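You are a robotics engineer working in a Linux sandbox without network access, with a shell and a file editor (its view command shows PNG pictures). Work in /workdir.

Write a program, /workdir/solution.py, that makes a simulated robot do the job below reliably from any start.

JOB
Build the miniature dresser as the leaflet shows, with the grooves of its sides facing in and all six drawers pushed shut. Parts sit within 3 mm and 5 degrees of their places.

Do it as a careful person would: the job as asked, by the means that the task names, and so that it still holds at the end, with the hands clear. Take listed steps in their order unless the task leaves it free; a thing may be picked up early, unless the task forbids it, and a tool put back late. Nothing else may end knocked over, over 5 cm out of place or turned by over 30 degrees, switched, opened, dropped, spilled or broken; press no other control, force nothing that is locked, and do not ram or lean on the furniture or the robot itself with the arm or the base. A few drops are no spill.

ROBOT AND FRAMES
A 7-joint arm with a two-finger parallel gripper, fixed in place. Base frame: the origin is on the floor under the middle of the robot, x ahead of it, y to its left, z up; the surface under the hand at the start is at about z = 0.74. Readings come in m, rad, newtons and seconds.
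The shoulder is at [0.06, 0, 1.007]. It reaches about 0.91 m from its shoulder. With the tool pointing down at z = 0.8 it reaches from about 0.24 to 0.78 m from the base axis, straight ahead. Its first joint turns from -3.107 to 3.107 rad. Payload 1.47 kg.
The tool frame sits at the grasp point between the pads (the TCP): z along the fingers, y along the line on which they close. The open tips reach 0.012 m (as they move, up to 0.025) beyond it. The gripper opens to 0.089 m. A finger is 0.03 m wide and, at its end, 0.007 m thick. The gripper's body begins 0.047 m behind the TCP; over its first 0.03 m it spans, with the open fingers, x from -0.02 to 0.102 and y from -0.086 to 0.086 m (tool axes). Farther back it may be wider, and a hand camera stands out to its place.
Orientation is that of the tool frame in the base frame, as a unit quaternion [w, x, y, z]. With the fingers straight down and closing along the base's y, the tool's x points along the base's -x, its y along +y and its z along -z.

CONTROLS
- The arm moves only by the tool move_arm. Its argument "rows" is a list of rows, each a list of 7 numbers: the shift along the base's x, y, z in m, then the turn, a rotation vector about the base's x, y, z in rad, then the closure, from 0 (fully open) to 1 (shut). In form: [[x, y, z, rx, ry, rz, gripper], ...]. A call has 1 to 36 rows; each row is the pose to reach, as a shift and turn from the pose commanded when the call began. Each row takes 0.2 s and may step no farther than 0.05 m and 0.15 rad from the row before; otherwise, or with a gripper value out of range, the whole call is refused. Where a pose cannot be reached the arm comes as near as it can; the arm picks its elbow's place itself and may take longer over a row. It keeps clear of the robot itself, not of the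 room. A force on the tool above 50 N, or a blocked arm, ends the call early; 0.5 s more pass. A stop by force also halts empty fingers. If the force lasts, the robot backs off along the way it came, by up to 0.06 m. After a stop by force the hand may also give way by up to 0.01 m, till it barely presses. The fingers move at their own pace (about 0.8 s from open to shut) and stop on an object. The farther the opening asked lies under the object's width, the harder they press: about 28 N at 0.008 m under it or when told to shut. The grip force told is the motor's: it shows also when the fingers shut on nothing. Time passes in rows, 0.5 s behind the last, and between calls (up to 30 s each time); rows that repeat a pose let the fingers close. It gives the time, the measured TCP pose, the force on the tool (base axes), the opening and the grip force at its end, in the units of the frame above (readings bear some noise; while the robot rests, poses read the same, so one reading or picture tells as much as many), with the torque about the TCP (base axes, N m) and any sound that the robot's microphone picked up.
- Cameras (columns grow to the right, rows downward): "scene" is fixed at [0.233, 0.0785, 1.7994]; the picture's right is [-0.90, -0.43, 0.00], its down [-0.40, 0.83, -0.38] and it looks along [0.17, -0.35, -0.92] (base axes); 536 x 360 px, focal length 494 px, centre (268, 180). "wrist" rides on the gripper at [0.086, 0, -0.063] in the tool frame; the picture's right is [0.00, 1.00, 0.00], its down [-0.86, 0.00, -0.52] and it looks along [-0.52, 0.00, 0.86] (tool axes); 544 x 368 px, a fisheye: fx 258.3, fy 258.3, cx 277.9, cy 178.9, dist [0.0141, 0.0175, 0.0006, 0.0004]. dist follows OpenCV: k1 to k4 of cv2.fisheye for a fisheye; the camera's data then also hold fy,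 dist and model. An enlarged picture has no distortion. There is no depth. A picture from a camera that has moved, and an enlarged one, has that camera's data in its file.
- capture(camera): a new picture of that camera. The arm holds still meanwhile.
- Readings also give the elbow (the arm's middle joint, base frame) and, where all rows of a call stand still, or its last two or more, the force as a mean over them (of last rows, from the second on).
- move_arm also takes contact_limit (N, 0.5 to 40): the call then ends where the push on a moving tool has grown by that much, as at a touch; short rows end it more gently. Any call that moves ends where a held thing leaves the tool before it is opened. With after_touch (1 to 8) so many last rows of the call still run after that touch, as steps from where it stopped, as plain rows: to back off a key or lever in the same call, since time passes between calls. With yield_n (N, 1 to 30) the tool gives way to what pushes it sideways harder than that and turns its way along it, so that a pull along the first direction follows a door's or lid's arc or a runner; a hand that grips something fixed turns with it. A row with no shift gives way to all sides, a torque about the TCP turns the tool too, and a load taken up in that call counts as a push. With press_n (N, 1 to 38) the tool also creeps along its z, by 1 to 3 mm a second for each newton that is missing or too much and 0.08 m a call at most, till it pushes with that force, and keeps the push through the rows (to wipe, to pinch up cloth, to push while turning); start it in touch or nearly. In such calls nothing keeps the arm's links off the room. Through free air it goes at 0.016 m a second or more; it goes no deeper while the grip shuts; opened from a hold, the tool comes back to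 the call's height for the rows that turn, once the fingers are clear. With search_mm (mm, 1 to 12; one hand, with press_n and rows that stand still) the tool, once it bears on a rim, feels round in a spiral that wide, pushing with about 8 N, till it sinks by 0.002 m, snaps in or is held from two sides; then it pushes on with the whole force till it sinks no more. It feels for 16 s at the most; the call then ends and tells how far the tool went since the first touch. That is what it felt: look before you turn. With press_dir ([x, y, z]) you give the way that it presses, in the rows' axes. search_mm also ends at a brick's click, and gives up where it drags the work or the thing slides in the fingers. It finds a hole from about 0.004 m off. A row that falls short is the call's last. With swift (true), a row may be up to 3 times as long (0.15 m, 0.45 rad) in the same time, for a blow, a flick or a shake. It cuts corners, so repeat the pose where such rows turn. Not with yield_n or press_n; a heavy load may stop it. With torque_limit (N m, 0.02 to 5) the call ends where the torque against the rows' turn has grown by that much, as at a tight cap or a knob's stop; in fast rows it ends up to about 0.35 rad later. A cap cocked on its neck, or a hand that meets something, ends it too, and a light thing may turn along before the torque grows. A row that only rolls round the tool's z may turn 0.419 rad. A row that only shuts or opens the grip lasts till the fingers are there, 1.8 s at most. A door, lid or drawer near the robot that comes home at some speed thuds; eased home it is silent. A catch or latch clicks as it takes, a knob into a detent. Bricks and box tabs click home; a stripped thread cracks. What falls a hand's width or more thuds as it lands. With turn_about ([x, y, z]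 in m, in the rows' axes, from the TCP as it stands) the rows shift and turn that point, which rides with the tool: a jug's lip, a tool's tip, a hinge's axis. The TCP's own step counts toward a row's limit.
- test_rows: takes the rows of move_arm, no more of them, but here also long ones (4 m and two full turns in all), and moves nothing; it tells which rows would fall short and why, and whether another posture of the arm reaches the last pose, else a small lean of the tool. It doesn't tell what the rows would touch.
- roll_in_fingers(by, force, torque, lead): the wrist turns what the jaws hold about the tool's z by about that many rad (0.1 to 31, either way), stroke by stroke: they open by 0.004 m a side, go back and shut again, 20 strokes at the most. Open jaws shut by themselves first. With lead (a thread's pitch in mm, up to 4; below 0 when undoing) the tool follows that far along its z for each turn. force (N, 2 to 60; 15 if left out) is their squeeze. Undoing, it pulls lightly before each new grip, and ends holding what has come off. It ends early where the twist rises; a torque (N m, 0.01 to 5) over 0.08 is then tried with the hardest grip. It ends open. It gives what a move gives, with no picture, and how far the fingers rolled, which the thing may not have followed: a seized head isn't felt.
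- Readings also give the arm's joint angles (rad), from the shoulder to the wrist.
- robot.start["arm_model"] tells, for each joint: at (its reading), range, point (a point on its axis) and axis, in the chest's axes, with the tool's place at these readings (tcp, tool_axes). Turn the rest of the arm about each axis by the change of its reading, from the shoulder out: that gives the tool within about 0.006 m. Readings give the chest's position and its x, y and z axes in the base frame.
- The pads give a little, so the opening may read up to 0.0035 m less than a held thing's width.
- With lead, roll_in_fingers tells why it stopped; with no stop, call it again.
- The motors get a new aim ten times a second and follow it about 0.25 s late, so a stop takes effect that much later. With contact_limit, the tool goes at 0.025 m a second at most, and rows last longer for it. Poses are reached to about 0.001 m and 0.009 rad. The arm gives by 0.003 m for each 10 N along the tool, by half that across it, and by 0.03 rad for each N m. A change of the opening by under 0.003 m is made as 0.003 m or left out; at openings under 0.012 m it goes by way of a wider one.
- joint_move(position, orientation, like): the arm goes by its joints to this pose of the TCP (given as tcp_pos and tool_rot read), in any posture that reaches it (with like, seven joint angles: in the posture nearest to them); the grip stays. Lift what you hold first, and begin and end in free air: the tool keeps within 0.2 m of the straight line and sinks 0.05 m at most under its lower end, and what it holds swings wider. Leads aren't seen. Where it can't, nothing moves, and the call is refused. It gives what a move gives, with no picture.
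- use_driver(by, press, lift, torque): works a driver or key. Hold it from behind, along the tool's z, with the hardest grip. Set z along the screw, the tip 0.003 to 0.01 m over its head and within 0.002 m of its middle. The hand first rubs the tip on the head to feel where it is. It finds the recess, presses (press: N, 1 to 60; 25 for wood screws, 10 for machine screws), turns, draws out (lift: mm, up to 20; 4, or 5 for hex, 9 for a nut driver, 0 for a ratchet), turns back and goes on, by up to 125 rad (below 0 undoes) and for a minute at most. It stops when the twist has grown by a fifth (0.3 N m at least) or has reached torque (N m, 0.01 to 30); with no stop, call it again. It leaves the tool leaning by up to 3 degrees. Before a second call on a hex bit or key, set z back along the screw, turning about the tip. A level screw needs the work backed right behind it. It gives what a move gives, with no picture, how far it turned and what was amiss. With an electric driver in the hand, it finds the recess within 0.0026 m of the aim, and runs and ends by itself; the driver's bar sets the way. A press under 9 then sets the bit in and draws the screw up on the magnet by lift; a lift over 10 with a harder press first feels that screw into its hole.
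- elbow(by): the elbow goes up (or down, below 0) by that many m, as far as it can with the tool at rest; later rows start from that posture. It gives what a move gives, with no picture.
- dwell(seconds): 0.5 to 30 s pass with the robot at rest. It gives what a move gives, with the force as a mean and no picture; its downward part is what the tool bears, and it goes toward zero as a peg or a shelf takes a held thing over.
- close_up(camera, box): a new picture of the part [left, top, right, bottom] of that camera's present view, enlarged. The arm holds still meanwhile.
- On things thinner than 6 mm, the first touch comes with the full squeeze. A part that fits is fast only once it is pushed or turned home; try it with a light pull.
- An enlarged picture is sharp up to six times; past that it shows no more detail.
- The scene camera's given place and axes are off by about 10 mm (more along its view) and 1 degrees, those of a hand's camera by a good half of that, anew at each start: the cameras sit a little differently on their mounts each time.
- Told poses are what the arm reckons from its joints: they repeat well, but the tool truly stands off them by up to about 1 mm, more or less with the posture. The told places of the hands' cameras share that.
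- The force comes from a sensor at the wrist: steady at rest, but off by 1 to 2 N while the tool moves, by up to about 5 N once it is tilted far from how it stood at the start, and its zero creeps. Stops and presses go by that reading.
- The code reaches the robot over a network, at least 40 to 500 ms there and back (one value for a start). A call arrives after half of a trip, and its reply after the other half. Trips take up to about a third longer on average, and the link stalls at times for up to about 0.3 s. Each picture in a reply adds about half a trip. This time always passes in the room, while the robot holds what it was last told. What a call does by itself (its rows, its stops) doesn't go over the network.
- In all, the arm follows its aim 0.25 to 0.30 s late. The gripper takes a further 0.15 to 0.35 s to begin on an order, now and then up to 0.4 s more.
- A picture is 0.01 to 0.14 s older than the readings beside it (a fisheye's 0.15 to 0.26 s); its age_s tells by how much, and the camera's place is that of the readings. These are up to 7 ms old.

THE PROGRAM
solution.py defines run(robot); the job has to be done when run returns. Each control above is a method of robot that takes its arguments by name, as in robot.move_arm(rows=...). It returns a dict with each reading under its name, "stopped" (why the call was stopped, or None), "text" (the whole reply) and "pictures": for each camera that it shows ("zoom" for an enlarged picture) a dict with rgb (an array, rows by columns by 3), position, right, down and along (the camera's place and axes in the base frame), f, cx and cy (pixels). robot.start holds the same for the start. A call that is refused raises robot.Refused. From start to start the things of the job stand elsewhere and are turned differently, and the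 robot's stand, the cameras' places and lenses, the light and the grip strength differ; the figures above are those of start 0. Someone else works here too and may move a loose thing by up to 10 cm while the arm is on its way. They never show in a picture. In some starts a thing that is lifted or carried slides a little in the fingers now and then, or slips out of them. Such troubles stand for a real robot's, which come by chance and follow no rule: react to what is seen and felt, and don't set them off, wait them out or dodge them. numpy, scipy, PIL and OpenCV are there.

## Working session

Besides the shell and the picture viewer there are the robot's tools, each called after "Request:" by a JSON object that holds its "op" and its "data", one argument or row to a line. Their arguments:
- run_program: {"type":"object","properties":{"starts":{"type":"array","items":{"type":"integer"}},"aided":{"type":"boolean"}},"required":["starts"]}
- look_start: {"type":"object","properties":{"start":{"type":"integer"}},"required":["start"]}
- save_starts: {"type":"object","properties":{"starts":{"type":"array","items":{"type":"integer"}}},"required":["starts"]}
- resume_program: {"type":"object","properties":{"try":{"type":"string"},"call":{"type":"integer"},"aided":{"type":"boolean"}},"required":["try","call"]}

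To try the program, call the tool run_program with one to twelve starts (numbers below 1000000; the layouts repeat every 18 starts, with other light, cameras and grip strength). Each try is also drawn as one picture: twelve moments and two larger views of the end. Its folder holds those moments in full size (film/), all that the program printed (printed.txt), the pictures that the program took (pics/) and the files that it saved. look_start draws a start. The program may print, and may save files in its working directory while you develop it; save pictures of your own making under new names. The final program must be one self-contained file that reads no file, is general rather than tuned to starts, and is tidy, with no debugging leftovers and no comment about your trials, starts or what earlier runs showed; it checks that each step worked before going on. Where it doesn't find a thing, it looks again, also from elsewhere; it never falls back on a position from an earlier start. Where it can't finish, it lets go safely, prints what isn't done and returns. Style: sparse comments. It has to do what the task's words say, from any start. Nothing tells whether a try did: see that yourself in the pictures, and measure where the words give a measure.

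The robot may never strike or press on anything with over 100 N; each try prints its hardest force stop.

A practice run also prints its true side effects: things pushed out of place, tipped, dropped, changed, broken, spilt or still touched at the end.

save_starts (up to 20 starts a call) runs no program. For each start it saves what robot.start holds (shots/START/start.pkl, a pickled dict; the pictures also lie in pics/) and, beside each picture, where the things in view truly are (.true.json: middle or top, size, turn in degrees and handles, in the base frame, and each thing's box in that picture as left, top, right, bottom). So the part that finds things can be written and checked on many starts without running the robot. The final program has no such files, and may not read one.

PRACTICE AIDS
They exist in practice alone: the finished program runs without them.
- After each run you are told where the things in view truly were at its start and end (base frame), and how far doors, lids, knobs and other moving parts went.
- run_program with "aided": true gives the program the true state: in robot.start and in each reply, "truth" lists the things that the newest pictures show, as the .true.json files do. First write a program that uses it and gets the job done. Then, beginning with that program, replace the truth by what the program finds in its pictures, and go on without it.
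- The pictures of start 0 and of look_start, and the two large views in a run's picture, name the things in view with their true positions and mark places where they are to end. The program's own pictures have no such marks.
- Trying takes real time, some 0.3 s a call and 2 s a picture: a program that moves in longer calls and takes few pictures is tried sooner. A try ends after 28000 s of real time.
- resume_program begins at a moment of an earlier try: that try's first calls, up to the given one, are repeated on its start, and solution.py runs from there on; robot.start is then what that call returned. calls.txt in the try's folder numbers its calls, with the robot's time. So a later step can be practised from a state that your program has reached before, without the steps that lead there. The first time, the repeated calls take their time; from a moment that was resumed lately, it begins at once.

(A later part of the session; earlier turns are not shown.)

```bash
cd /workdir && wc -l src/*.py && awk 'length>123 {print FILENAME": "FNR}' src/*.py; cat mk.sh; ls tmp | head -80
```

```text
   182 src/10_geom.py
    79 src/20_parts.py
   178 src/25_kinds.py
   186 src/30_vision.py
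   104 src/35_search.py
   170 src/40_arm.py
   232 src/50_bench.py
   241 src/60_scout.py
   350 src/65_plan.py
   482 src/70_job.py
  2204 total
src/25_kinds.py: 88
src/60_scout.py: 137
src/60_scout.py: 185
src/65_plan.py: 327
#!/bin/bash
cd /workdir; cat src/*.py "$@" > solution.py; python3 -c "import solution" && wc -l solution.py
D0.npy
D1.npy
a.jpg
a.png
around.py
b.png
cal0.py
cal2.py
d.py
det.py
det2.py
det3.py
det4.py
det5.py
e.py
fb.py
final_depth.py
fit1.py
fit2.py
g
hand_prog.py
hue.py
k1.py
k10.py
k11.py
k12.py
k13.py
k14.py
k2.py
k3.py
k4.py
k5.py
k6.py
k7.py
k8.py
k9.py
lay.py
leaf.py
m.jpg
m.png
m2.jpg
m2.png
m3.png
m8.png
mont.py
o1.txt
o2.txt
ortho.py
scenes0.png
scenes1.png
shelf_depth.py
show.sh
slide.pkl
slide_032_start90.pkl
slide_032_start91.pkl
slide_032_start92.pkl
slide_032_start96.pkl
slide_032_start97.pkl
slide_032_start98.pkl
src_014
src_019
src_023
src_032
src_035
src_040
src_047
src_056
src_059
sub.py
t.py
t2.py
t3.py
t4.py
t_hand.py
t_plan.py
t_search.py
v.py
v2.py
v3.py
```

```bash
cd /workdir && cat src/10_geom.py src/20_parts.py src/25_kinds.py
```

```text
"""Builds the miniature dresser: finds each part in pictures, fits it by sight and touch, and checks it."""
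import collections
import contextlib
import copy
import functools
import heapq
import itertools

import cv2
import numpy as np
from scipy.optimize import least_squares
from scipy.spatial import ConvexHull, cKDTree
from scipy.spatial.transform import Rotation
from scipy.stats import theilslopes

MM = 0.001
DEG = np.pi / 180
inv = np.linalg.inv
norm = np.linalg.norm


# ---------------------------------------------------------------- frames

def frame(rot=None, pos=(0, 0, 0)):
    m = np.eye(4)
    if rot is not None:
        m[:3, :3] = rot
    m[:3, 3] = pos
    return m


def shift(x=0.0, y=0.0, z=0.0):
    """A translation given in mm."""
    return frame(pos=(x * MM, y * MM, z * MM))


def turn(axis, degrees):
    return frame(Rotation.from_euler(axis, degrees, degrees=True).as_matrix())


def twist(d):
    return frame(cv2.Rodrigues(np.array(d[3:6], float))[0], d[:3])


def rotvec(m):
    return Rotation.from_matrix(m[:3, :3]).as_rotvec()


def apply(m, points):
    return points @ m[:3, :3].T + m[:3, 3]


def gap(a, b):
    """Distance (mm) and angle (degrees) between two poses."""
    d = inv(a) @ b
    return norm(d[:3, 3]) / MM, norm(rotvec(d)) / DEG


def level(m):
    return frame(pos=m[:3, 3]) @ turn("z", np.arctan2(m[1, 0], m[0, 0]) / DEG)


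def spread(*values):
    """Three lengths in mm and three angles in degrees, as a vector in m and rad."""
    return np.array(values, float) * np.repeat([MM, DEG], 3)


# ---------------------------------------------------------------- solids

class Solid:
    """A convex solid through a row of polygons (mm)."""

    def __init__(self, rings):
        rings = np.array(rings, float) * MM
        self.points = rings.reshape(-1, 3)
        self.edges = np.array([(r[i - 1], r[i]) for r in rings for i in range(len(r))]
                              + [pair for a, b in zip(rings, rings[1:]) for pair in zip(a, b)])
        self.planes = np.unique(ConvexHull(self.points).equations.round(7), axis=0)

    def depth(self, points):
        """Negative inside; outside it is a lower bound of the distance."""
        return (points @ self.planes[:, :3].T + self.planes[:, 3]).max(axis=-1)

    def span(self, eye, points, grow):
        """Where each ray from the eye (0) to its point (1) enters and leaves the solid."""
        room = grow - self.planes[:, :3] @ eye - self.planes[:, 3]
        rate = (points - eye) @ self.planes[:, :3].T
        t = room / np.where(np.abs(rate) < 1e-12, 1e-12, rate)
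        return np.where(rate <= -1e-12, t, 0).max(axis=1), np.where(rate > -1e-12, t, 1).min(axis=1).clip(None, 1)


def pm(width, middle=0.0):
    return middle - width / 2, middle + width / 2


def loft(axis, *sections):
    """A solid through rectangles, each given by its place along the axis and its two other ranges."""
    return Solid([[np.insert(np.array([u[i], v[j]], float), axis, at) for i, j in ((0, 0), (1, 0), (1, 1), (0, 1))]
                  for at, u, v in sections])


def box(x, y, z):
    return loft(2, (z[0], x, y), (z[1], x, y))


def lathe(height, *sections):
    """A round solid along y, from pairs of place and radius."""
    angles = np.arange(18) * 20 * DEG
    return Solid([np.c_[r * np.cos(angles), y + 0 * angles, height + r * np.sin(angles)] for y, r in sections])


class Body:
    """Convex solids less holes."""

    def __init__(self, solids, holes=()):
        self.solids, self.holes = list(solids), list(holes)
        self.corners = np.vstack([s.points for s in self.solids])
        self.low, self.high = self.corners.min(axis=0), self.corners.max(axis=0)
        self.middle, self.size = (self.low + self.high) / 2, (self.high - self.low) / MM
        self.radius = norm(self.corners - self.middle, axis=1).max()

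    def distance(self, points):
        """A lower bound of the points' least distance from the solids, in mm."""
        near = points[((points > self.low - 0.03) & (points < self.high + 0.03)).all(axis=1)]
        return min(30.0, *(s.depth(near).min() / MM for s in self.solids)) if len(near) else 30.0

    def contains(self, points):
        inside = np.any([s.depth(points) < 1e-7 for s in self.solids], axis=0)
        for hole in self.holes:
            inside &= hole.depth(points) > 1e-6
        return inside

    def hides(self, eye, points):
        """Which points this body hides from the eye (all in its own frame)."""
        hidden = np.zeros(len(points), bool)
        cuts = [h.span(eye, points, 0.05 * MM) for h in self.holes]
        for solid in self.solids:
            a, b = solid.span(eye, points, -0.05 * MM)
            inside = b - a
            for c, d in cuts:
                inside = inside - (np.minimum(b, d) - np.maximum(a, c)).clip(0)
            hidden |= inside > 1e-4
        return hidden


class Shape(Body):
    """A body with short edge pieces for matching against pictures, and surface points for clearance."""

    def __init__(self, solids, holes=()):
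        super().__init__(solids, holes)
        segments = np.vstack([s.edges for s in self.solids + self.holes])
        lengths = norm(segments[:, 1] - segments[:, 0], axis=1)
        counts = np.ceil(lengths / MM - 1e-6).astype(int)
        edge = np.repeat(np.arange(len(counts)), counts)
        rank = np.concatenate([np.arange(n) for n in counts])
        share = (rank + 0.5) / counts[edge]
        along = (segments[edge, 1] - segments[edge, 0]) / lengths[edge, None]
        points = segments[edge, 0] + along * (share * lengths[edge])[:, None]
        u = np.cross(along, [0.36, 0.48, 0.8])
        u /= norm(u, axis=1)[:, None]
        angles = np.arange(90) * 4 * DEG + 0.05
        around = u[:, None] * np.cos(angles)[:, None] + np.cross(along, u)[:, None] * np.sin(angles)[:, None]
        wood = self.contains(points[:, None] + 0.08 * MM * around)
        bend = np.abs(wood.mean(axis=1) - 0.5) * 360
        keep = (bend > 15) & (bend < 170)
        keep &= np.isin(np.arange(len(keep)), np.unique(points.round(6), axis=0, return_index=True)[1])
        self.points, self.along, self.around, self.wood = points[keep], along[keep], around[keep], wood[keep]
        self.rank, self.bend, self.length = (rank - counts[edge] // 2)[keep], bend[keep], lengths[edge][keep] / MM
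        self.group, self.stress = np.abs(self.along).argmax(axis=1), np.ones(3)
        grid = np.stack(np.meshgrid(*(np.linspace(a, b, 2 + int((b - a) / (6 * MM)))
                                      for a, b in zip(self.low, self.high))), axis=-1).reshape(-1, 3)
        self.skin = np.vstack([self.corners, self.points[self.rank % 4 == 0], grid[self.contains(grid)]])
        core = np.random.default_rng(0).uniform(self.low + 1.5 * MM, self.high - 1.5 * MM, (400, 3))
        self.core = core[self.contains(core)][:120]

    def stressed(self, *stress):
        """The same shape, with its edges along x, y and z counting by these factors."""
        other = copy.copy(self)
        other.stress = np.array(stress)
        return other


# ---------------------------------------------------------------- the kit and the hand (mm)
# The dresser's frame lies in the middle of the base's top: x to the right, y to the back, z up.

WORKTOP, BOARD, TABLE, ABOVE_ALL = 740.0, -20.0, -29.0, 105.0
STANDOFF, PRESS = 60.0, 20.0
HEIGHT, GROOVES, GROOVE = 90.2, (29.5, 61.2), 5.1
DOWN = frame([[0, -1, 0], [-1, 0, 0], [0, 0, -1]])
CAMERA = frame([[0, -0.856, -0.517], [1, 0, 0], [0, -0.517, 0.856]], (0.086, 0, -0.063))


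def panel(thick, faces):
    return Shape([box(pm(thick), pm(48), (0, HEIGHT)),
                  loft(2, (-12.8, pm(thick - 4), pm(28)), (-9.8, pm(thick), pm(32)), (0, pm(thick), pm(32))),
                  loft(2, (HEIGHT, pm(thick), pm(20)), (HEIGHT + 7, pm(thick), pm(20)),
                       (HEIGHT + 10, pm(thick - 4), pm(16)))],
                 [box(pm(3, s * (thick - 3) / 2), pm(48), pm(GROOVE, z)) for s in faces for z in GROOVES])


def rail():
    xs = np.linspace(-62, 62, 13)
    tops = 16.4 + 4.6 * np.cos(xs * np.pi / 62)
    return Shape([loft(0, (a, pm(5), (0, h)), (b, pm(5), (0, k))) for a, b, h, k in zip(xs, xs[1:], tops, tops[1:])]
                 + [loft(2, (-8, pm(11.4, x), pm(2.4)), (-6, pm(14, x), pm(5)), (0, pm(14, x), pm(5)))
                    for x in (-31, 31)])


MORTISES = ((-61, 8.5), (0, 10.5), (61, 8.5))
BASE = Shape([box(pm(148), pm(66), (BOARD, 0))],
             [box(pm(w, x), pm(32.5, -3), (-14, 0)) for x, w in MORTISES] + [box(pm(130.6), pm(4.5, 23.6), (-12, 0))])
SIDE, DIVIDER, RAIL = panel(8, [1]), panel(10, [-1, 1]), rail()
BACK = Shape([loft(2, (0, pm(128.3), pm(2.3)), (1.6, pm(130), pm(4)), (100.4, pm(130), pm(4)),
                   (102, pm(130), pm(2.3)))])
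TOP = Shape([box(pm(144), pm(58), (0, 9))],
            [box(pm(w, x), pm(20.5, -2), (0, 9)) for x, w in MORTISES]
            + [box(pm(14.5, x), pm(5.5, 19), (0, 9)) for x in (-31, 31)])
SHELF = Shape([loft(1, (-24, pm(55), pm(2.1)), (-22.2, pm(57.4), pm(4.5)), (22.2, pm(57.4), pm(4.5)),
                    (24, pm(55), pm(2.1)))])
DRAWER = Shape([loft(1, (-24, pm(51), (0, 26)), (21.75, pm(51), (0, 26)), (24, pm(48), (1.5, 24.5)))],
               [box(pm(45), (-19.1, 19.4), (3, 26))])
KNOB = [lathe(13, (-32.2, 3.6), (-29.6, 4.6), (-26.3, 2.1)), lathe(13, (-26.3, 2.1), (-24, 2.1))]
RIM = np.array([(s * x, y, 26) for s in (-1, 1) for y in range(-15, 16, 5) for x in (24, 20.5)]) * MM
DECK = box(pm(846), (-222, 99), (TABLE - 60, BOARD))


def leaflet(left, right, foot):
    """The room that the leaflet takes up as it leans back on its stand."""
    return loft(2, (TABLE, (left, right), (foot, foot + 210)), (275, (left, right), (foot + 165, foot + 210)))


def tip(opening):
    """How far the fingertips reach beyond the TCP at this opening."""
    return np.sqrt(55 ** 2 - (opening / 2 - 9) ** 2) - 30


class Hand(Body):
    """Fingers, gripper, camera and wrist at one opening, in the tool's frame."""

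    made = {}

    def __init__(self, opening):
        end, solids = tip(opening), []
        for s in (-1, 1):
            def out(a, b):
                return sorted((s * (opening / 2 + a), s * (opening / 2 + b)))
            solids += [box(pm(30), out(0, 7), (end - 20, end)), box(pm(30), out(0, 13), (end - 42, end - 20)),
                       box(pm(36), out(2, 19), (-50, end - 39)), box(pm(24), out(2, 34), (-62, end - 52))]
        self.shown = Body(solids + [box((-20, 29), pm(70), (-60, -47))])
        super().__init__(solids + [box(pm(40), pm(max(110, opening + 84)), (-77, -47)),
                                   box((20, 102), pm(44), (-90, -47)), box(pm(84), pm(120), (-150, -77)),
                                   box((-58, -30), pm(50), (-122, -80)), box(pm(130), pm(130), (-320, -150))])

    @classmethod
    def at(cls, opening):
        key = round(opening)
        if key not in cls.made:
            cls.made[key] = cls(key)
        return cls.made[key]


class Grasp:
    """A hold on a part: the tool's pose in the part's frame, and the width between the pads."""

    def __init__(self, pose, width, cost=0.0):
        self.pose, self.width, self.cost = pose, width, cost


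def pinch(pads, side, lean, width, cost):
    """A grasp from the middle of the pads, the camera's side (0 is the front) and the lean towards it."""
    return Grasp(shift(*pads) @ turn("z", side) @ DOWN @ turn("y", -lean) @ shift(z=10 - tip(width)), width, cost)


def handles(shape):
    """Grasps all round a small part, for moving it to a better place."""
    size, found = shape.size, []
    for side, lean in itertools.product((0, 90, 180, 270), (0, 20, -20, 45, -45, 135, -135)):
        width, depth = size[:2] if side % 180 == 0 else size[1::-1]
        corner = [0, -np.sign(lean) * (depth / 2 - 9) * (abs(lean) > 20), np.sign(90 - abs(lean)) * (size[2] / 2 - 6)]
        if width < 70:
            found.append(pinch(shape.middle / MM + apply(turn("z", side), corner), side, lean, width, abs(lean) / 45))
    return found


def panel_grasps(thick):
    """Grasps on a side or the divider: by its edges, and by its faces for when it has fallen on an edge."""
    return ([pinch((0, 0, HEIGHT - below), side, lean, 48, abs(lean) / 25) for side in (90, 270)
             for lean, below in ((0, 22), (12, 22), (-12, 22), (25, 22), (-25, 22), (45, 12), (-45, 12))]
            + [pinch((0, y, HEIGHT - 14), side, lean * np.sign(y) * np.sign(side - 90), thick, 3)
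               for y in (-11, 11) for side in (0, 180) for lean in (38, 50)])


def lying_handles(thick):
    """Grasps from above on a side or the divider that lies on a face or on an edge."""
    return [pinch(apply(turn("z", side), [0, -np.sign(lean) * out, 45 + along]), side, lean, width,
                  abs(abs(lean) - 90) / 45 + abs(along) / 25)
            for side, width, out in ((0, thick, 13), (180, thick, 13), (90, 48, 0), (270, 48, 0))
            for lean in (70, 90, 110, -70, -90, -110) for along in (0, -28, 28)]


class Kind:
    """A sort of part: its shape, wood and number, the turns that leave it the same, how it rests and is held."""

    def __init__(self, name, shape, wood, count=0, same="", rests=(), grasps=(), knob=None):
        self.name, self.shape, self.wood, self.count = name, shape, np.array(wood), count
        self.rests, self.grasps = rests, list(grasps)
        self.bulk = Shape(shape.solids + knob, shape.holes) if knob else shape
        self.front = Shape(knob) if knob else shape
        self.same = [np.eye(4)] + [self.turned(axis, 180) for axis in same]
        width, depth, _ = shape.size
        self.thin = depth < 6
        self.turns = [self.turned("z", yaw) @ self.turned("x", flip) for flip in (0, 180)
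                      for yaw in range(0, 360, 90 if abs(width - depth) < 5 else 180)]
        self.twins = [self]

    def turned(self, axis, degrees):
        centre = frame(pos=self.shape.middle)
        return centre @ turn(axis, degrees) @ inv(centre)


# Hues as log(R/G) and log(G/B) less the board's, each with its spread.
RED, DARK, PALE = ((0.42, 0.12), (0.12, 0.16)), ((0.08, -0.08), (0.07, 0.05)), ((0.07, 0.14), (0.1, 0.11))
UPRIGHT, BACK_DOWN, SIDE_DOWN = np.eye(4), turn("x", -90), turn("y", 90)
TUMBLED = [BACK_DOWN, SIDE_DOWN, turn("y", -90), turn("x", 180), turn("xy", (90, 20)), turn("xy", (90, -20))]
PROPPED = [turn(axis, angle) for axis in "xy" for angle in (27, -27)]
ON_BASE, ON_TOP = -BOARD, HEIGHT + 9 - BOARD


def leaning(about_x, about_y, start=UPRIGHT):
    """Rests of a part that is propped up at these angles."""
    return [(turn(axis, angle) @ start, 0) for axis, angles in zip("xy", (about_x, about_y)) for angle in angles]


PANEL_RESTS = [(UPRIGHT, 0), (SIDE_DOWN, 0), (SIDE_DOWN, ON_BASE)] + leaning((22, 44, 66, 90), (35, 62))

KINDS = {k.name: k for k in (
    Kind("base", BASE, DARK),
    Kind("side", SIDE, RED, 2, "", PANEL_RESTS, panel_grasps(8)),
    Kind("divider", DIVIDER, RED, 1, "z", PANEL_RESTS, panel_grasps(10)),
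    Kind("back", BACK, PALE, 1, "xyz",
         [(turn("x", 3), 0), (UPRIGHT, 15), (BACK_DOWN, ON_TOP)] + leaning((0, 22, 44, 66), (22, 44, 66, 86), BACK_DOWN),
         [pinch((x, 0, z), side, lean, 4, abs(lean) / 25 + (x * (180 - side) < 0) / 2 + (z - 78) / 9)
          for x in (-31, 31) for z in (78, 87) for side in (90, 270) for lean in (0, 12, -12, 22, -22)]),
    Kind("top", TOP, DARK, 1, "y",
         [(UPRIGHT, lift) for lift in (9, 0, ON_TOP - 6, ON_TOP + 2)] + leaning((25, 50, 80), (20, 45, 70))
         + [(turn("x", angle), ON_TOP - 13) for angle in (22, -22)],
         [pinch((x, 0, z), side, lean, 58, abs(lean) / 15 + abs(x) / 10)
          for x in (0, -48, 48) for side in (90, 270) for lean, z in ((0, 8), (0, 11), (10, 10), (-10, 10))]),
    Kind("shelf", SHELF, PALE, 4, "xyz", [(UPRIGHT, lift) for lift in (9, 0, ON_TOP)] + leaning((25, 50, 75), (25, 50, 75)),
         [pinch((0, -25, 5.3), 0, lean, 57.4, abs(lean - 10) / 10) for lean in (10, 6, 14, 0)]),
    Kind("drawer", DRAWER, PALE, 6, "", [(UPRIGHT, 0), (UPRIGHT, -9)] + [(rot, 0) for rot in TUMBLED + PROPPED],
         [pinch((0, -21, z), 0, lean, 51, abs(lean - 15) / 15)
          for lean, z in ((15, 18), (8, 17), (25, 19.5), (35, 20.5))], KNOB),
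    Kind("rail", RAIL, RED, 1, "z",
         [(rot, lift) for lift in (0, ON_TOP) for rot in (UPRIGHT, BACK_DOWN)] + leaning((35,), (20, 45), BACK_DOWN),
         [pinch((0, 0, 15), side, lean, 5, abs(lean) / 20) for side in (90, 270) for lean in (0, 12, -12)]))}
RACKED = ("side", "divider", "back")

# All parts but the drawers come in or on a rack of two bars: their turn, distance from the middle, length and height.
RACKS = {"side": (0, 8, 32, 12), "divider": (0, 9, 32, 12), "back": (90, 6, 100, 12), "rail": (90, 6.7, 78, 10),
         "top": (0, 46, 36, 9), "shelf": (0, 14, 34, 9)}
KINDS["side"].twins = KINDS["divider"].twins = [KINDS["side"], KINDS["divider"]]

# For moving a part to a better place: the grasps, and the ways to set it down, each with the grasps that lead on.
HANDLES = {name: handles(KINDS[name].shape) for name in ("top", "shelf", "drawer")}
HANDLES["drawer"] += [pinch(pads, side + about, lean, wall, 1 + abs(lean) / 45)
                      for pads, side, wall in (((-24, 0, 25), 0, 3), ((24, 0, 25), 0, 3), ((0, 21.7, 25), 90, 4.6))
                      for about in (0, 180) for lean in (0, 18, -18, 50, -50)]
STAGES = {name: [(UPRIGHT, KINDS[name].grasps)] for name in HANDLES}
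STAGES["drawer"] += [(rot, [g for g in HANDLES["drawer"] if g.pose[2, 2] < -0.6]) for rot in TUMBLED[:3]]
HANDLES |= {"side": lying_handles(8), "divider": lying_handles(10)}
STAGES |= {name: [(turn(axis, angle), KINDS[name].grasps) for axis in "xy" for angle in (90, -90)]
           for name in ("side", "divider")}

# A fallen rail is taken by its edges (FLAT), laid on the top (LEDGE), tilted (SCOOPED) and taken again (SLANTED).
FLAT = [Grasp(inv(BACK_DOWN) @ pinch((0, 10.5, 9.4), side, 0, 21, 0).pose, 21) for side in (90, 270)]
LEDGE = shift(0, -19.5, HEIGHT + 11.5) @ turn("z", 180) @ BACK_DOWN
SCOOPED = shift(0, -31.5, HEIGHT + 11) @ turn("x", 73) @ shift(0, 8.5, -11.5)
SLANTED = [pinch((0, 0, 28.8), side, lean, 5, 0) for side in (90, 270) for lean in (40, -40)]

# Where a finger may go under a fallen back: a frame on its rim, with z inward, and the way across (mm).
RIMS = ([(shift(x, 0, 102) @ turn("y", 180), 102) for x in range(-48, 49, 16)]
        + [(shift(65, 0, z) @ turn("y", -90), 130) for z in range(15, 88, 12)])
SKEWS = (0, 25, -25, 45, -45)

# Offsets for one try after another: along the camera's line of sight, where doubt is greatest, and across it.
NUDGES = ((0, 0), (0, 0), (1.2, 0), (-1.2, 0), (0, 0.8), (0, -0.8), (2.4, 0), (-2.4, 0))


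class Slot:
    """Where a part belongs. It engages `stroke` mm before its seat and is let go at one of the `stops`."""

    def __init__(self, name, seat, stroke, stops=(0,)):
        self.name, self.kind, self.seat = name, KINDS[name.split()[-1]], seat
        self.stroke, self.stops, self.slides = stroke, stops, stops[0] > 0
        self.out = np.array([0, -1, 0] if self.slides else [0, 0, 1])
        self.approach, self.ready = self.at(stroke + 15), self.at(stroke + 2.5)
        self.entry = [self.at(stroke + 1.5), self.at(stroke - (7 if self.slides else 5))]
        self.nudges = [shift(b, 0, a) if self.slides else shift(a, b) for a, b in NUDGES]

    def at(self, out):
        return shift(*(self.out * out)) @ self.seat


class BackSlot(Slot):
    """The back dips one corner into its groove, slides it to the groove's end, and then rocks level."""

    def __init__(self):
        super().__init__("back", shift(0, 23.6, -12), 12)
        self.approach, self.ready, *self.entry = (
            self.at(out) @ shift(x - 65, y) @ turn("y", -tilt) @ shift(65) for x, y, out, tilt in
            ((3, 4, 25, 4), (3, 0, 14.5, 4), (3, 0, 13.5, 4), (3, 0, 7, 4), (-1.8, 0, 7, 4), (-1.8, 0, 6, 0)))
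        self.nudges = [shift(y=y) for y in (0, 0, 0.8, -0.8, 1.5, -1.5)]


COLUMNS = (("left", -31), ("right", 31))
FLOORS = (0.0, *(z + 2.0 for z in GROOVES))
SLOTS = ([Slot("left side", shift(-61, -3), 12.8), Slot("right side", shift(61, -3) @ turn("z", 180), 12.8),
          Slot("divider", shift(0, -3), 12.8), BackSlot(), Slot("top", shift(0, -1, HEIGHT), 10)]
         + [Slot(f"{tier} {column} shelf", shift(x, -3, z), 48, (25, 29))
            for tier, z in zip(("lower", "upper"), GROOVES) for column, x in COLUMNS]
         + [Slot(f"{tier} {column} drawer", shift(x, -3, z + 0.4), 48, (26, 30))
            for tier, z in zip(("bottom", "middle", "upper"), FLOORS) for column, x in COLUMNS]
         + [Slot("rail", shift(0, 18, HEIGHT + 9), 8)])


class Part:
    def __init__(self, kind, pose):
        self.kind, self.pose, self.slot, self.moves = kind, pose, None, 0

    @property
    def centre(self):
        return apply(self.pose, self.kind.shape.middle)

    @property
    def corners(self):
        return apply(self.pose, self.kind.bulk.corners)
```

```bash
cd /workdir && cat src/30_vision.py src/35_search.py src/40_arm.py
```

```text
# ---------------------------------------------------------------- pictures

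class View:
    """A picture with its camera's pose in the base frame and, for the wrist camera, the tool's."""

    def __init__(self, picture, tool=None, opening=0.0):
        self.rgb, self.tool, self.opening = picture["rgb"], tool, opening
        self.f, self.centre = picture["f"], np.array([picture["cx"], picture["cy"]]) - 0.5
        self.fisheye = np.array(picture["dist"]) if picture.get("model") == "fisheye" else None
        rot = Rotation.from_matrix(np.c_[picture["right"], picture["down"], picture["along"]]).as_matrix()
        self.told = self.pose = frame(rot, picture["position"])
        self.size = np.array(self.rgb.shape[1::-1])
        self.smooth = cv2.GaussianBlur(self.rgb.astype(np.float32), (0, 0), 0.7)

    def mounted(self, error):
        """The camera's pose once the error of its mount (tool frame) is allowed for."""
        return self.tool @ error @ inv(self.tool) @ self.told

    def pixels(self, points):
        """Pixels of points given in the camera's frame."""
        if self.fisheye is None:
            return points[:, :2] / points[:, 2:].clip(1e-3) * self.f + self.centre
        r = norm(points[:, :2], axis=1).clip(1e-9)
        t = np.arctan2(r, points[:, 2])
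        t = t * (1 + sum(k * t ** (2 * i + 2) for i, k in enumerate(self.fisheye)))
        return points[:, :2] * (t / r)[:, None] * self.f + self.centre

    def project(self, points):
        return self.pixels(apply(inv(self.pose), np.atleast_2d(points)))

    def within(self, pixels, margin=3):
        ok = ((pixels > margin) & (pixels < self.size - 1 - margin)).all(axis=-1)
        if self.fisheye is not None:
            ok &= norm(pixels - self.centre, axis=-1) < 1.05 * self.f
        return ok

    def sample(self, pixels):
        flat = pixels.reshape(pixels.shape[0], -1, 2).astype(np.float32)
        colours = cv2.remap(self.smooth, flat, None, cv2.INTER_LINEAR, borderMode=cv2.BORDER_REPLICATE)
        return colours.reshape(*pixels.shape[:-1], 3)


class Trace:
    """The visible edge pieces of a shape in one view, with the picture's edges found across each."""

    def __init__(self, view, shape, seen_from, covers, reach):
        self.view, self.reach = view, reach
        eye = inv(seen_from)[:3, 3]
        pixels = view.pixels(apply(seen_from, shape.points))
        step = view.pixels(apply(seen_from, shape.points + MM * shape.along)) - pixels
        scale = norm(step, axis=1)
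        stride = np.round(7 / scale.clip(0.3)).clip(1).astype(int)
        index = np.flatnonzero((shape.rank % stride == 0) & (scale > 0.25) & view.within(pixels))
        index = index[~shape.hides(eye, shape.points[index])]
        for other, seen in covers:
            back = inv(seen)
            index = index[~other.hides(back[:3, 3], apply(back @ seen_from, shape.points[index]))]
        self.points, self.pixels = shape.points[index], pixels[index]
        self.group = shape.group[index]
        tangent = step[index] / scale[index, None]
        self.normal = tangent[:, ::-1] * [-1, 1]
        beyond = np.einsum("nkd,nd->nk", shape.around[index], self.points - eye).argmax(axis=1)
        outline = ~shape.wood[index, beyond]
        self.weight = np.where(outline, 1.0, np.interp(shape.bend[index], (20, 28, 50, 55), (0.02, 0.35, 0.35, 0.6)))
        self.weight *= np.where(shape.wood[index].mean(axis=1) > 0.5, 0.4, 1.0)
        self.weight *= np.minimum(1, (shape.length * scale)[index] / 5)
        apart = self.pixels[:, None] - self.pixels
        in_line = (np.abs((apart * self.normal).sum(axis=2)) < 1.5) & (np.abs(self.normal @ self.normal.T) > 0.97)
        self.weight /= (in_line * (1 - norm(apart, axis=2) / 7).clip(0)).sum(axis=1).clip(1)
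        self.pull = self.weight * shape.stress[self.group]
        self.strength = self.place = np.zeros((0, 2 * reach + 1))
        if len(index):
            self.scan(tangent, np.minimum(3.0, 0.5 * (scale * stride)[index]))

    def scan(self, tangent, half):
        offsets = np.arange(-self.reach - 2, self.reach + 3)
        grid = (self.pixels[:, None, None] + offsets[:, None, None] * self.normal[:, None, None]
                + np.linspace(-1, 1, 5)[:, None] * (tangent * half[:, None])[:, None, None])
        colour = self.view.sample(grid).mean(axis=2)
        slope = norm(colour[:, 2:] - colour[:, :-2], axis=2)
        level = (colour[:, 2:] + colour[:, :-2]).mean(axis=2) / 2
        left, mid, right = slope[:, :-2], slope[:, 1:-1], slope[:, 2:]
        contrast = (mid - 1.5).clip(0) / (level[:, 1:-1] + 25)
        peak = (mid > left) & (mid >= right) & self.view.within(grid[:, 2:-2, 2], 1)
        self.strength = peak * contrast ** 2 / (contrast ** 2 + 0.09 ** 2)
        self.place = offsets[2:-2] + peak * 0.5 * (right - left) / (2 * mid - left - right).clip(1e-6)

    def offsets(self, seen_from):
        return ((self.view.pixels(apply(seen_from, self.points)) - self.pixels) * self.normal).sum(axis=1)


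class Fit:
    """Fits parameters to pictures. Each sight is (view, shape, parameters -> pose in the camera, covers)."""

    def __init__(self, sights, sigma, start=None, search=True):
        self.sights, self.sigma = sights, np.asarray(sigma, float)
        self.d = np.zeros(len(self.sigma)) if start is None else np.array(start, float)
        self.support = self.balance = self.evidence = 0.0
        if search and self.trace(None):
            self.search()
            if self.trace(6):
                self.search(0.25)
        for widths in ((2.5, 1.8, 1.3), (1.3, 1.0, 0.8, 0.8)):
            if self.trace(7):
                for width in widths:
                    self.refine(width)

    def trace(self, reach):
        """Looks across the edges as they now lie, and takes their motion as linear in the parameters."""
        traces, rates = [], []
        nudges = 0.01 * np.diag(self.sigma)
        if not self.sights or reach is None and not self.trace(1):
            return False
        if reach is None:
            reach = int(np.clip(3 * np.percentile(norm(self.rate, axis=1), 90), 6, 90))
        for view, shape, seen_from, covers in self.sights:
            t = Trace(view, shape, seen_from(self.d), covers, reach)
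            traces.append(t)
            rates.append(np.transpose([t.offsets(seen_from(self.d + n)) for n in nudges]) * 100)
        self.traces, self.reach, self.rate, self.at = traces, reach, np.vstack(rates), self.d / self.sigma
        self.strength, self.place, self.weight, self.pull, self.group = (
            np.concatenate(column) for column in zip(*((t.strength, t.place, t.weight, t.pull, t.group) for t in traces)))
        self.count = len(self.weight)
        return self.count >= 8

    def table(self, width):
        """For each edge piece and offset, how well a picture edge bears it out."""
        best = self.strength.copy()
        for k in range(1, int(2.5 * width) + 1):
            fade = np.exp(-0.5 * (k / width) ** 2)
            best[:, k:] = np.maximum(best[:, k:], fade * self.strength[:, :-k])
            best[:, :-k] = np.maximum(best[:, :-k], fade * self.strength[:, k:])
        return np.pad(best * self.pull[:, None], ((0, 0), (1, 1))).astype(np.float32)

    def search(self, size=1.0):
        """Random search that narrows down on several of its best guesses at once."""
        rng = np.random.default_rng(0)
        rows = np.arange(0, self.count, 1 + self.count // 350)
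        rate, n = self.rate[rows], len(self.at)
        gain, axes = np.linalg.eigh(rate.T @ rate / len(rows))
        pixels = np.sqrt(gain.clip(1e-9))
        width = max(1.0, min(self.reach / 8, size * pixels.max() / 2.5))
        steps = np.minimum(1.3 * size, self.reach / 2 / pixels)
        seeds, each = self.at[None], 6000
        while True:
            guesses = seeds[:, None] + (rng.normal(size=(len(seeds), each, n)) * steps) @ axes.T
            guesses = np.vstack([seeds, guesses.reshape(-1, n)])
            cells = np.rint((guesses - self.at) @ rate.T).astype(int).clip(-self.reach - 1, self.reach + 1)
            score = self.table(width)[rows, cells + self.reach + 1].sum(axis=1) / self.pull[rows].sum()
            order = np.argsort(0.004 * (guesses ** 2).sum(axis=1) - score)[:300]
            seeds = guesses[order[:1]]
            for g in guesses[order]:
                if len(seeds) < 10 and norm((seeds - g) @ axes * pixels, axis=1).min() > 1.5 * width:
                    seeds = np.vstack([seeds, g])
            if width < 0.8:
                break
            steps, each, width = np.minimum(0.7 * size, 0.8 * width / pixels), 350, 0.75 * width
        self.d = seeds[0] * self.sigma

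    def refine(self, width):
        x = self.d / self.sigma
        miss = self.place - (self.rate @ (x - self.at))[:, None]
        vote = self.strength * np.exp(-0.5 * (miss / width) ** 2)
        best = np.arange(self.count), vote.argmax(axis=1)
        miss, vote = miss[best], vote[best]
        w = vote * self.pull / 2.0 ** 2
        information = self.rate.T @ (self.rate * w[:, None]) + np.eye(len(x))
        self.d = (x + np.linalg.solve(information, self.rate.T @ (w * miss) - x)) * self.sigma
        self.support = float(vote @ self.weight / self.weight.sum())
        self.evidence = float((np.sqrt(vote) - 0.4) @ self.weight)
        votes, totals = (np.bincount(self.group, w, 3) for w in (vote * self.weight, self.weight))
        self.balance = float(np.exp(np.log((votes + 0.5) / (totals + 3)).mean()))


def widen(fit, sigma, *stages):
    """Fits with narrow doubt, then with that of each stage (below, margin, sigma) if the support is below its mark.

    A wider fit is kept only if it does better by the margin.
    """
    best = fit(sigma)
    for below, margin, wider in stages:
        if best.support < below and (other := fit(wider)).support > best.support + margin:
            best = other
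    return best


# ---------------------------------------------------------------- finding things

def resting(shape, rot, lift=0.0):
    """The pose of a shape that rests with this turn on the board, or this far (mm) above it."""
    x, y, _ = apply(rot, shape.middle)
    return frame(pos=(-x, -y, (BOARD + lift) * MM - apply(rot, shape.corners)[:, 2].min())) @ rot


class Template:
    """A resting shape's edges as seen from above, in three groups by their direction."""

    LAYER = 4.5

    def __init__(self, shape, rot, lift=0.0):
        self.rest = resting(shape, rot, lift)
        eyes = [apply(inv(self.rest), np.array([0.13 * np.cos(a), 0.13 * np.sin(a), 0.33])) for a in np.arange(8) * 0.785]
        index = np.flatnonzero((shape.rank % (6 if shape.radius > 0.05 else 5) == 0) & (shape.bend > 40))
        seen = np.mean([~shape.hides(eye, shape.points[index]) for eye in eyes], axis=0)
        seen *= np.where(shape.wood[index].mean(axis=1) > 0.5, 0.4, 1.0)
        index, seen = index[seen > 0.3], seen[seen > 0.3]
        points, along = apply(self.rest, shape.points[index]) / MM, shape.along[index] @ rot[:3, :3].T
        self.upright = np.abs(along[:, 2]) > 0.8
        layer = (points[:, 2] - BOARD) / self.LAYER
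        self.layer = np.rint(np.where(self.upright, 4 * np.rint(layer / 4), layer)).astype(int)
        self.points, self.angle = points[:, :2], np.arctan2(along[:, 1], along[:, 0])
        self.group = np.abs(along).argmax(axis=1)
        totals = np.bincount(self.group, seen, 3)
        self.weight, self.power = seen / totals[self.group], np.sqrt(totals) / np.sqrt(totals).sum()
        self.radius = norm(self.points, axis=1).max()


class Chart:
    """The edges of several views laid onto level planes over an area (mm, in the frame `home`)."""

    def __init__(self, views, home, area, pitch=2.0):
        self.views, self.home, self.pitch, self.layers = views, home, pitch, {}
        self.xs, self.ys = (np.arange(a, b, pitch) for a, b in area)
        self.tensors = [self.tensor(view) for view in views]

    def tensor(self, view):
        """For each pixel: how surely it lies on an edge, times the edge's direction; and whether it counts."""
        height = view.pose[2, 3] - self.home[2, 3]
        scale = view.f * MM * max(0.5, -view.pose[2, 2]) / height
        light = np.log(view.smooth + 25)
        gx, gy = (cv2.Sobel(light, cv2.CV_32F, *order, scale=0.25) for order in ((1, 0), (0, 1)))
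        tensor = np.dstack([(a * b).mean(axis=2) for a, b in ((gx, gx), (gx, gy), (gy, gy))])
        tensor /= tensor[..., :1] + tensor[..., 2:] + 0.07 ** 2
        tensor = cv2.GaussianBlur(tensor, (0, 0), max(0.4, 0.45 * self.pitch * scale))
        valid = view.within(np.dstack(np.meshgrid(*map(np.arange, view.size)))).astype(np.uint8)
        for solid in Hand.at(view.opening).shown.solids if view.tool is not None else ():
            outline = view.project(apply(view.tool, solid.points)).clip(-3000, 3000).astype(np.int32)
            cv2.fillConvexPoly(valid, cv2.convexHull(outline), 0)
        return np.dstack([tensor, cv2.erode(valid, np.ones((7, 7)))]).astype(np.float32)

    def layer(self, index):
        """Evidence at one height: for level edges (two maps, by twice their angle) and for upright ones."""
        if index not in self.layers:
            x, y = np.meshgrid(self.xs, self.ys)
            points = np.stack([x, y, 0 * x + BOARD + index * Template.LAYER], axis=-1) * MM
            total, count = np.zeros((3, *x.shape), np.float32), 0.1
            for view, tensor in zip(self.views, self.tensors):
                pixels = view.project(apply(self.home, points.reshape(-1, 3))).reshape(*x.shape, 2)
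                pixels = pixels.clip(-1e4, 1e4).astype(np.float32)
                a, b, c, valid = np.moveaxis(cv2.remap(tensor, pixels, None, cv2.INTER_LINEAR), -1, 0)
                (uy, vy), (ux, vx) = (np.moveaxis(np.gradient(pixels, axis=k), -1, 0) for k in (0, 1))
                xx, xy, yy = (a * p * r + b * (p * s + q * r) + c * q * s
                              for p, q, r, s in ((ux, vx, ux, vx), (ux, vx, uy, vy), (uy, vy, uy, vy)))
                gain = valid * (a + c) / (xx + yy + 1e-9)
                cos, sin = (yy - xx) * gain, -2 * xy * gain
                eye = apply(inv(self.home), view.pose[:3, 3]) / MM
                ray = 2 * np.arctan2(y - eye[1], x - eye[0])
                total += [cos, sin, cos * np.cos(ray) + sin * np.sin(ray)]
                count = count + valid
            self.layers[index] = (total / count).astype(np.float32)
        return self.layers[index]

    def find(self, template, count):
        """The best places for a template, as (score, pose)."""
        edge = int(template.radius / self.pitch) + 2
        maps = {k: np.pad(self.layer(k), ((0, 0), (edge, edge), (edge, edge))) for k in set(template.layer)}
        rows, columns = len(self.ys), len(self.xs)
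        best, yaws = np.full((rows, columns), -1, np.float32), np.zeros((rows, columns))
        for yaw in np.linspace(0, 2 * np.pi, 4 * int(template.radius / self.pitch + 1), endpoint=False):
            rot = np.array([[np.cos(yaw), -np.sin(yaw)], [np.sin(yaw), np.cos(yaw)]])
            cells = np.rint(template.points @ rot.T / self.pitch).astype(int) + edge
            angle = 2 * (template.angle + yaw)
            gains = np.c_[np.cos(angle), np.sin(angle), 0 * angle]
            gains = np.where(template.upright[:, None], [0, 0, 1], gains) * template.weight[:, None]
            sums = np.zeros((3, rows, columns), np.float32)
            for (i, j), layer, gain, group in zip(cells, template.layer, gains, template.group):
                for k in np.flatnonzero(np.abs(gain) > 0.1 * np.abs(gain).max()):
                    cv2.scaleAdd(maps[layer][k, j:j + rows, i:i + columns], gain[k], sums[group], sums[group])
            score = np.exp(np.tensordot(template.power.astype(np.float32), np.log(sums.clip(0.01)), 1))
            yaws[score > best] = yaw
            best = np.maximum(best, score)
        found = []
        for _ in range(count):
            j, i = np.unravel_index(best.argmax(), best.shape)
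            pose = self.home @ shift(self.xs[i], self.ys[j]) @ turn("z", yaws[j, i] / DEG) @ template.rest
            found.append((float(best[j, i]), pose))
            cv2.circle(best, (int(i), int(j)), int(22 / self.pitch), -1, -1)
        return found


# ---------------------------------------------------------------- the arm

class Trouble(Exception):
    """A step didn't work out; the caller looks again and retries."""


class Chain:
    """The arm's kinematics, for choosing postures."""

    def __init__(self, start):
        model = start["arm_model"]
        chest = frame(np.transpose(start["chest axes"]), start["chest position"])
        self.at, (self.low, self.high) = np.array(model["at"]), np.transpose(model["range"])
        self.points, self.axes = apply(chest, np.array(model["point"])), np.array(model["axis"]) @ chest[:3, :3].T
        self.axes /= norm(self.axes, axis=1)[:, None]
        self.tool = chest @ frame(Rotation.from_matrix(np.transpose(model["tool_axes"])).as_matrix(), model["tcp"])
        self.shoulder = self.points[0]

    def forward(self, joints):
        m, points, axes = np.eye(4), [], []
        for point, axis, angle in zip(self.points, self.axes, joints - self.at):
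            points.append(apply(m, point))
            axes.append(m[:3, :3] @ axis)
            rot = cv2.Rodrigues(axis * angle)[0]
            m = m @ frame(rot, point - rot @ point)
        return m @ self.tool, np.array(points), np.array(axes)

    def solve(self, goal, seed):
        """Joints for the pose, with the elbow as upright as the limits allow; None if out of reach."""
        low, high = self.low + 0.1, self.high - 0.1
        # The arm bridges the small gap in its wrist's roll by itself, with a swing of the elbow.
        low[3], low[6], high[6] = 0.62, -3.19, 3.19
        q, lean = np.clip(seed, low, high), 0.004 * np.array([0, 0, 1, 0, 0.5, 0, 0])
        for _ in range(40):
            pose, points, axes = self.forward(q)
            miss = np.r_[goal[:3, 3] - pose[:3, 3], 0.3 * cv2.Rodrigues(goal[:3, :3] @ pose[:3, :3].T)[0][:, 0]]
            rates = np.vstack([np.cross(axes, pose[:3, 3] - points).T, 0.3 * axes.T, np.diag(lean)])
            wanted, free = np.r_[miss, -lean * q], np.ones(7, bool)
            for _ in range(3):
                j = rates * free
                d = np.linalg.solve(j.T @ j + 1e-4 * np.eye(7), j.T @ wanted)
                stuck = free & ((q <= low) & (d < 0) | (q >= high) & (d > 0))
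                if not stuck.any():
                    break
                free &= ~stuck
            q = np.clip(q + d * min(1.0, 0.5 / max(np.abs(d).max(), 1e-9)), low, high)
            if np.abs(d).max() < 3e-3:
                break
        near_body = q[0] > 1.8 and q[1] > 0.75
        return q if norm(miss) < 2 * MM and abs(q[2]) < 1.3 and not near_body else None

    def postures(self, goal):
        wrist = goal[:3, 3] - 0.25 * goal[:3, 2] - self.shoulder
        if norm(wrist) > 0.75:
            return []
        seed = np.array([np.arctan2(wrist[1], wrist[0]), 0, 0, 1.6, 0, 1.5, 0])
        x = self.forward(seed)[0][:3, :3].T @ goal[:3, 0]
        roll = np.arctan2(x[1], x[0])
        rolls = [roll] if abs(roll) < 2.4 else [roll, roll - np.sign(roll) * 2 * np.pi]
        found = [self.solve(goal, np.r_[seed[:6], r]) for r in rolls]
        return sorted((q for q in found if q is not None), key=lambda q: abs(q[2]) + 0.5 * abs(q[6]))

    def line(self, first, last, shares):
        """The tool's poses on the direct way between two postures."""
        return [self.forward(first + s * (last - first))[0] for s in shares]

    def sweep(self, first, last):
        """The poses between the ends of that way, a row apart at the most."""
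        shares = np.linspace(0, 1, 21)
        poses = self.line(first, last, shares)
        rows = np.cumsum([0] + [max(np.divide(gap(a, b), (40, 7.6))) for a, b in zip(poses, poses[1:])])
        return self.line(first, last, np.interp(np.linspace(0, rows[-1], int(rows[-1]) + 2), rows, shares)[1:-1])


def apart(a, b):
    """How much two postures differ, leaving aside turns of two joints that cancel each other."""
    d = a - b
    return np.abs([d[0] + d[2], d[1], d[3], d[5], d[4] + d[6]]).max()


def between(a, b, share):
    rot = cv2.Rodrigues(rotvec(b @ inv(a)) * share)[0]
    return frame(rot @ a[:3, :3], a[:3, 3] + (b[:3, 3] - a[:3, 3]) * share)


class Arm:
    def __init__(self, robot):
        self.robot, self.chain = robot, Chain(robot.start)
        self.closure, self.mount, self.lens = 0.0, np.eye(4), View(robot.start["pictures"]["wrist"])
        self.read(robot.start)
        self.aim = self.pose

    def read(self, reply):
        w, x, y, z = reply["tool_rot"]
        self.pose = frame(Rotation.from_quat([x, y, z, w]).as_matrix(), reply["tcp_pos"])
        self.opening, self.joints = reply["gripper_width"] / MM, np.array(reply["joint angles"])
        self.stopped = reply["stopped"]

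    def move(self, *legs, touch=None, **options):
        """Straight moves; a leg is (pose, mm for each row). True if the last pose was reached."""
        path, last = [], self.aim
        for goal, pace in legs:
            length, angle = gap(last, goal)
            count = max(1, int(np.ceil(max(length / pace, angle / min(8.4, max(1.0, 0.4 * pace))))))
            path += [between(last, goal, (k + 1) / count) for k in range(count)]
            last = goal
        options |= {"contact_limit": float(touch)} if touch else {}
        while path:
            part = list(itertools.takewhile(lambda p: gap(self.aim, p)[1] < 150, path[:36]))
            path = path[len(part):]
            rows = [[*(p[:3, 3] - self.aim[:3, 3]), *rotvec(p @ inv(self.aim)), self.closure] for p in part]
            self.read(self.robot.move_arm(rows=np.array(rows).tolist(), **options))
            self.aim = part[-1]
            length, angle = gap(self.aim, self.pose)
            if self.stopped or length > 5 or angle > 2.5:
                self.aim = self.pose
                return False
        return True

    def go(self, goal, pace=30):
        """A straight move through free air, made good once if it falls short."""
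        if not self.move((goal, pace)) and (self.stopped or not self.move((goal, pace))):
            raise Trouble(f"the arm didn't get there ({self.stopped or 'out of reach'})")

    def grip(self, opening):
        self.closure = float(np.clip(1 - opening / 88.9, 0, 1))
        self.move((self.aim, 1))

    def repose(self, joints):
        """Takes up the posture nearest to these joints, with the tool's pose unchanged."""
        x, y, z, w = Rotation.from_matrix(self.aim[:3, :3]).as_quat().tolist()
        try:
            self.read(self.robot.joint_move(position=self.aim[:3, 3].tolist(), orientation=[w, x, y, z],
                                            like=joints.tolist()))
        except self.robot.Refused:
            return
        if self.stopped:
            self.aim = self.pose
            raise Trouble(f"the arm was stopped ({self.stopped})")

    def view(self, picture):
        view = View(picture, self.pose, self.opening)
        view.pose = view.mounted(self.mount)
        return view

    def settle(self):
        self.read(self.robot.dwell(seconds=0.5))
        length, angle = gap(self.aim, self.pose)
        if length > 1.2 or angle > 0.7:
            self.aim = self.pose

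    def zoom(self, middle, half):
        half = np.minimum(np.clip(half, 46, 170), np.minimum(middle, self.lens.size - middle))
        area = np.rint(np.r_[middle - half, middle + half]).astype(int).tolist()
        return self.view(self.robot.close_up(camera="wrist", box=area)["pictures"]["zoom"])

    def look(self):
        """A wide picture of what lies before the wrist camera."""
        self.settle()
        return self.zoom(self.lens.centre, 135)

    def look_at(self, points, margin=6):
        """An enlarged wrist picture of these points, with a margin in mm."""
        self.settle()
        seen = apply(inv(self.pose @ self.mount @ CAMERA), points)
        pixels = self.lens.pixels(seen).clip([4, 4], self.lens.size - [5, 24])
        return self.zoom((pixels.min(axis=0) + pixels.max(axis=0)) / 2,
                         np.ptp(pixels, axis=0).max() / 2 + self.lens.f * margin * MM / norm(seen, axis=1).min())
```

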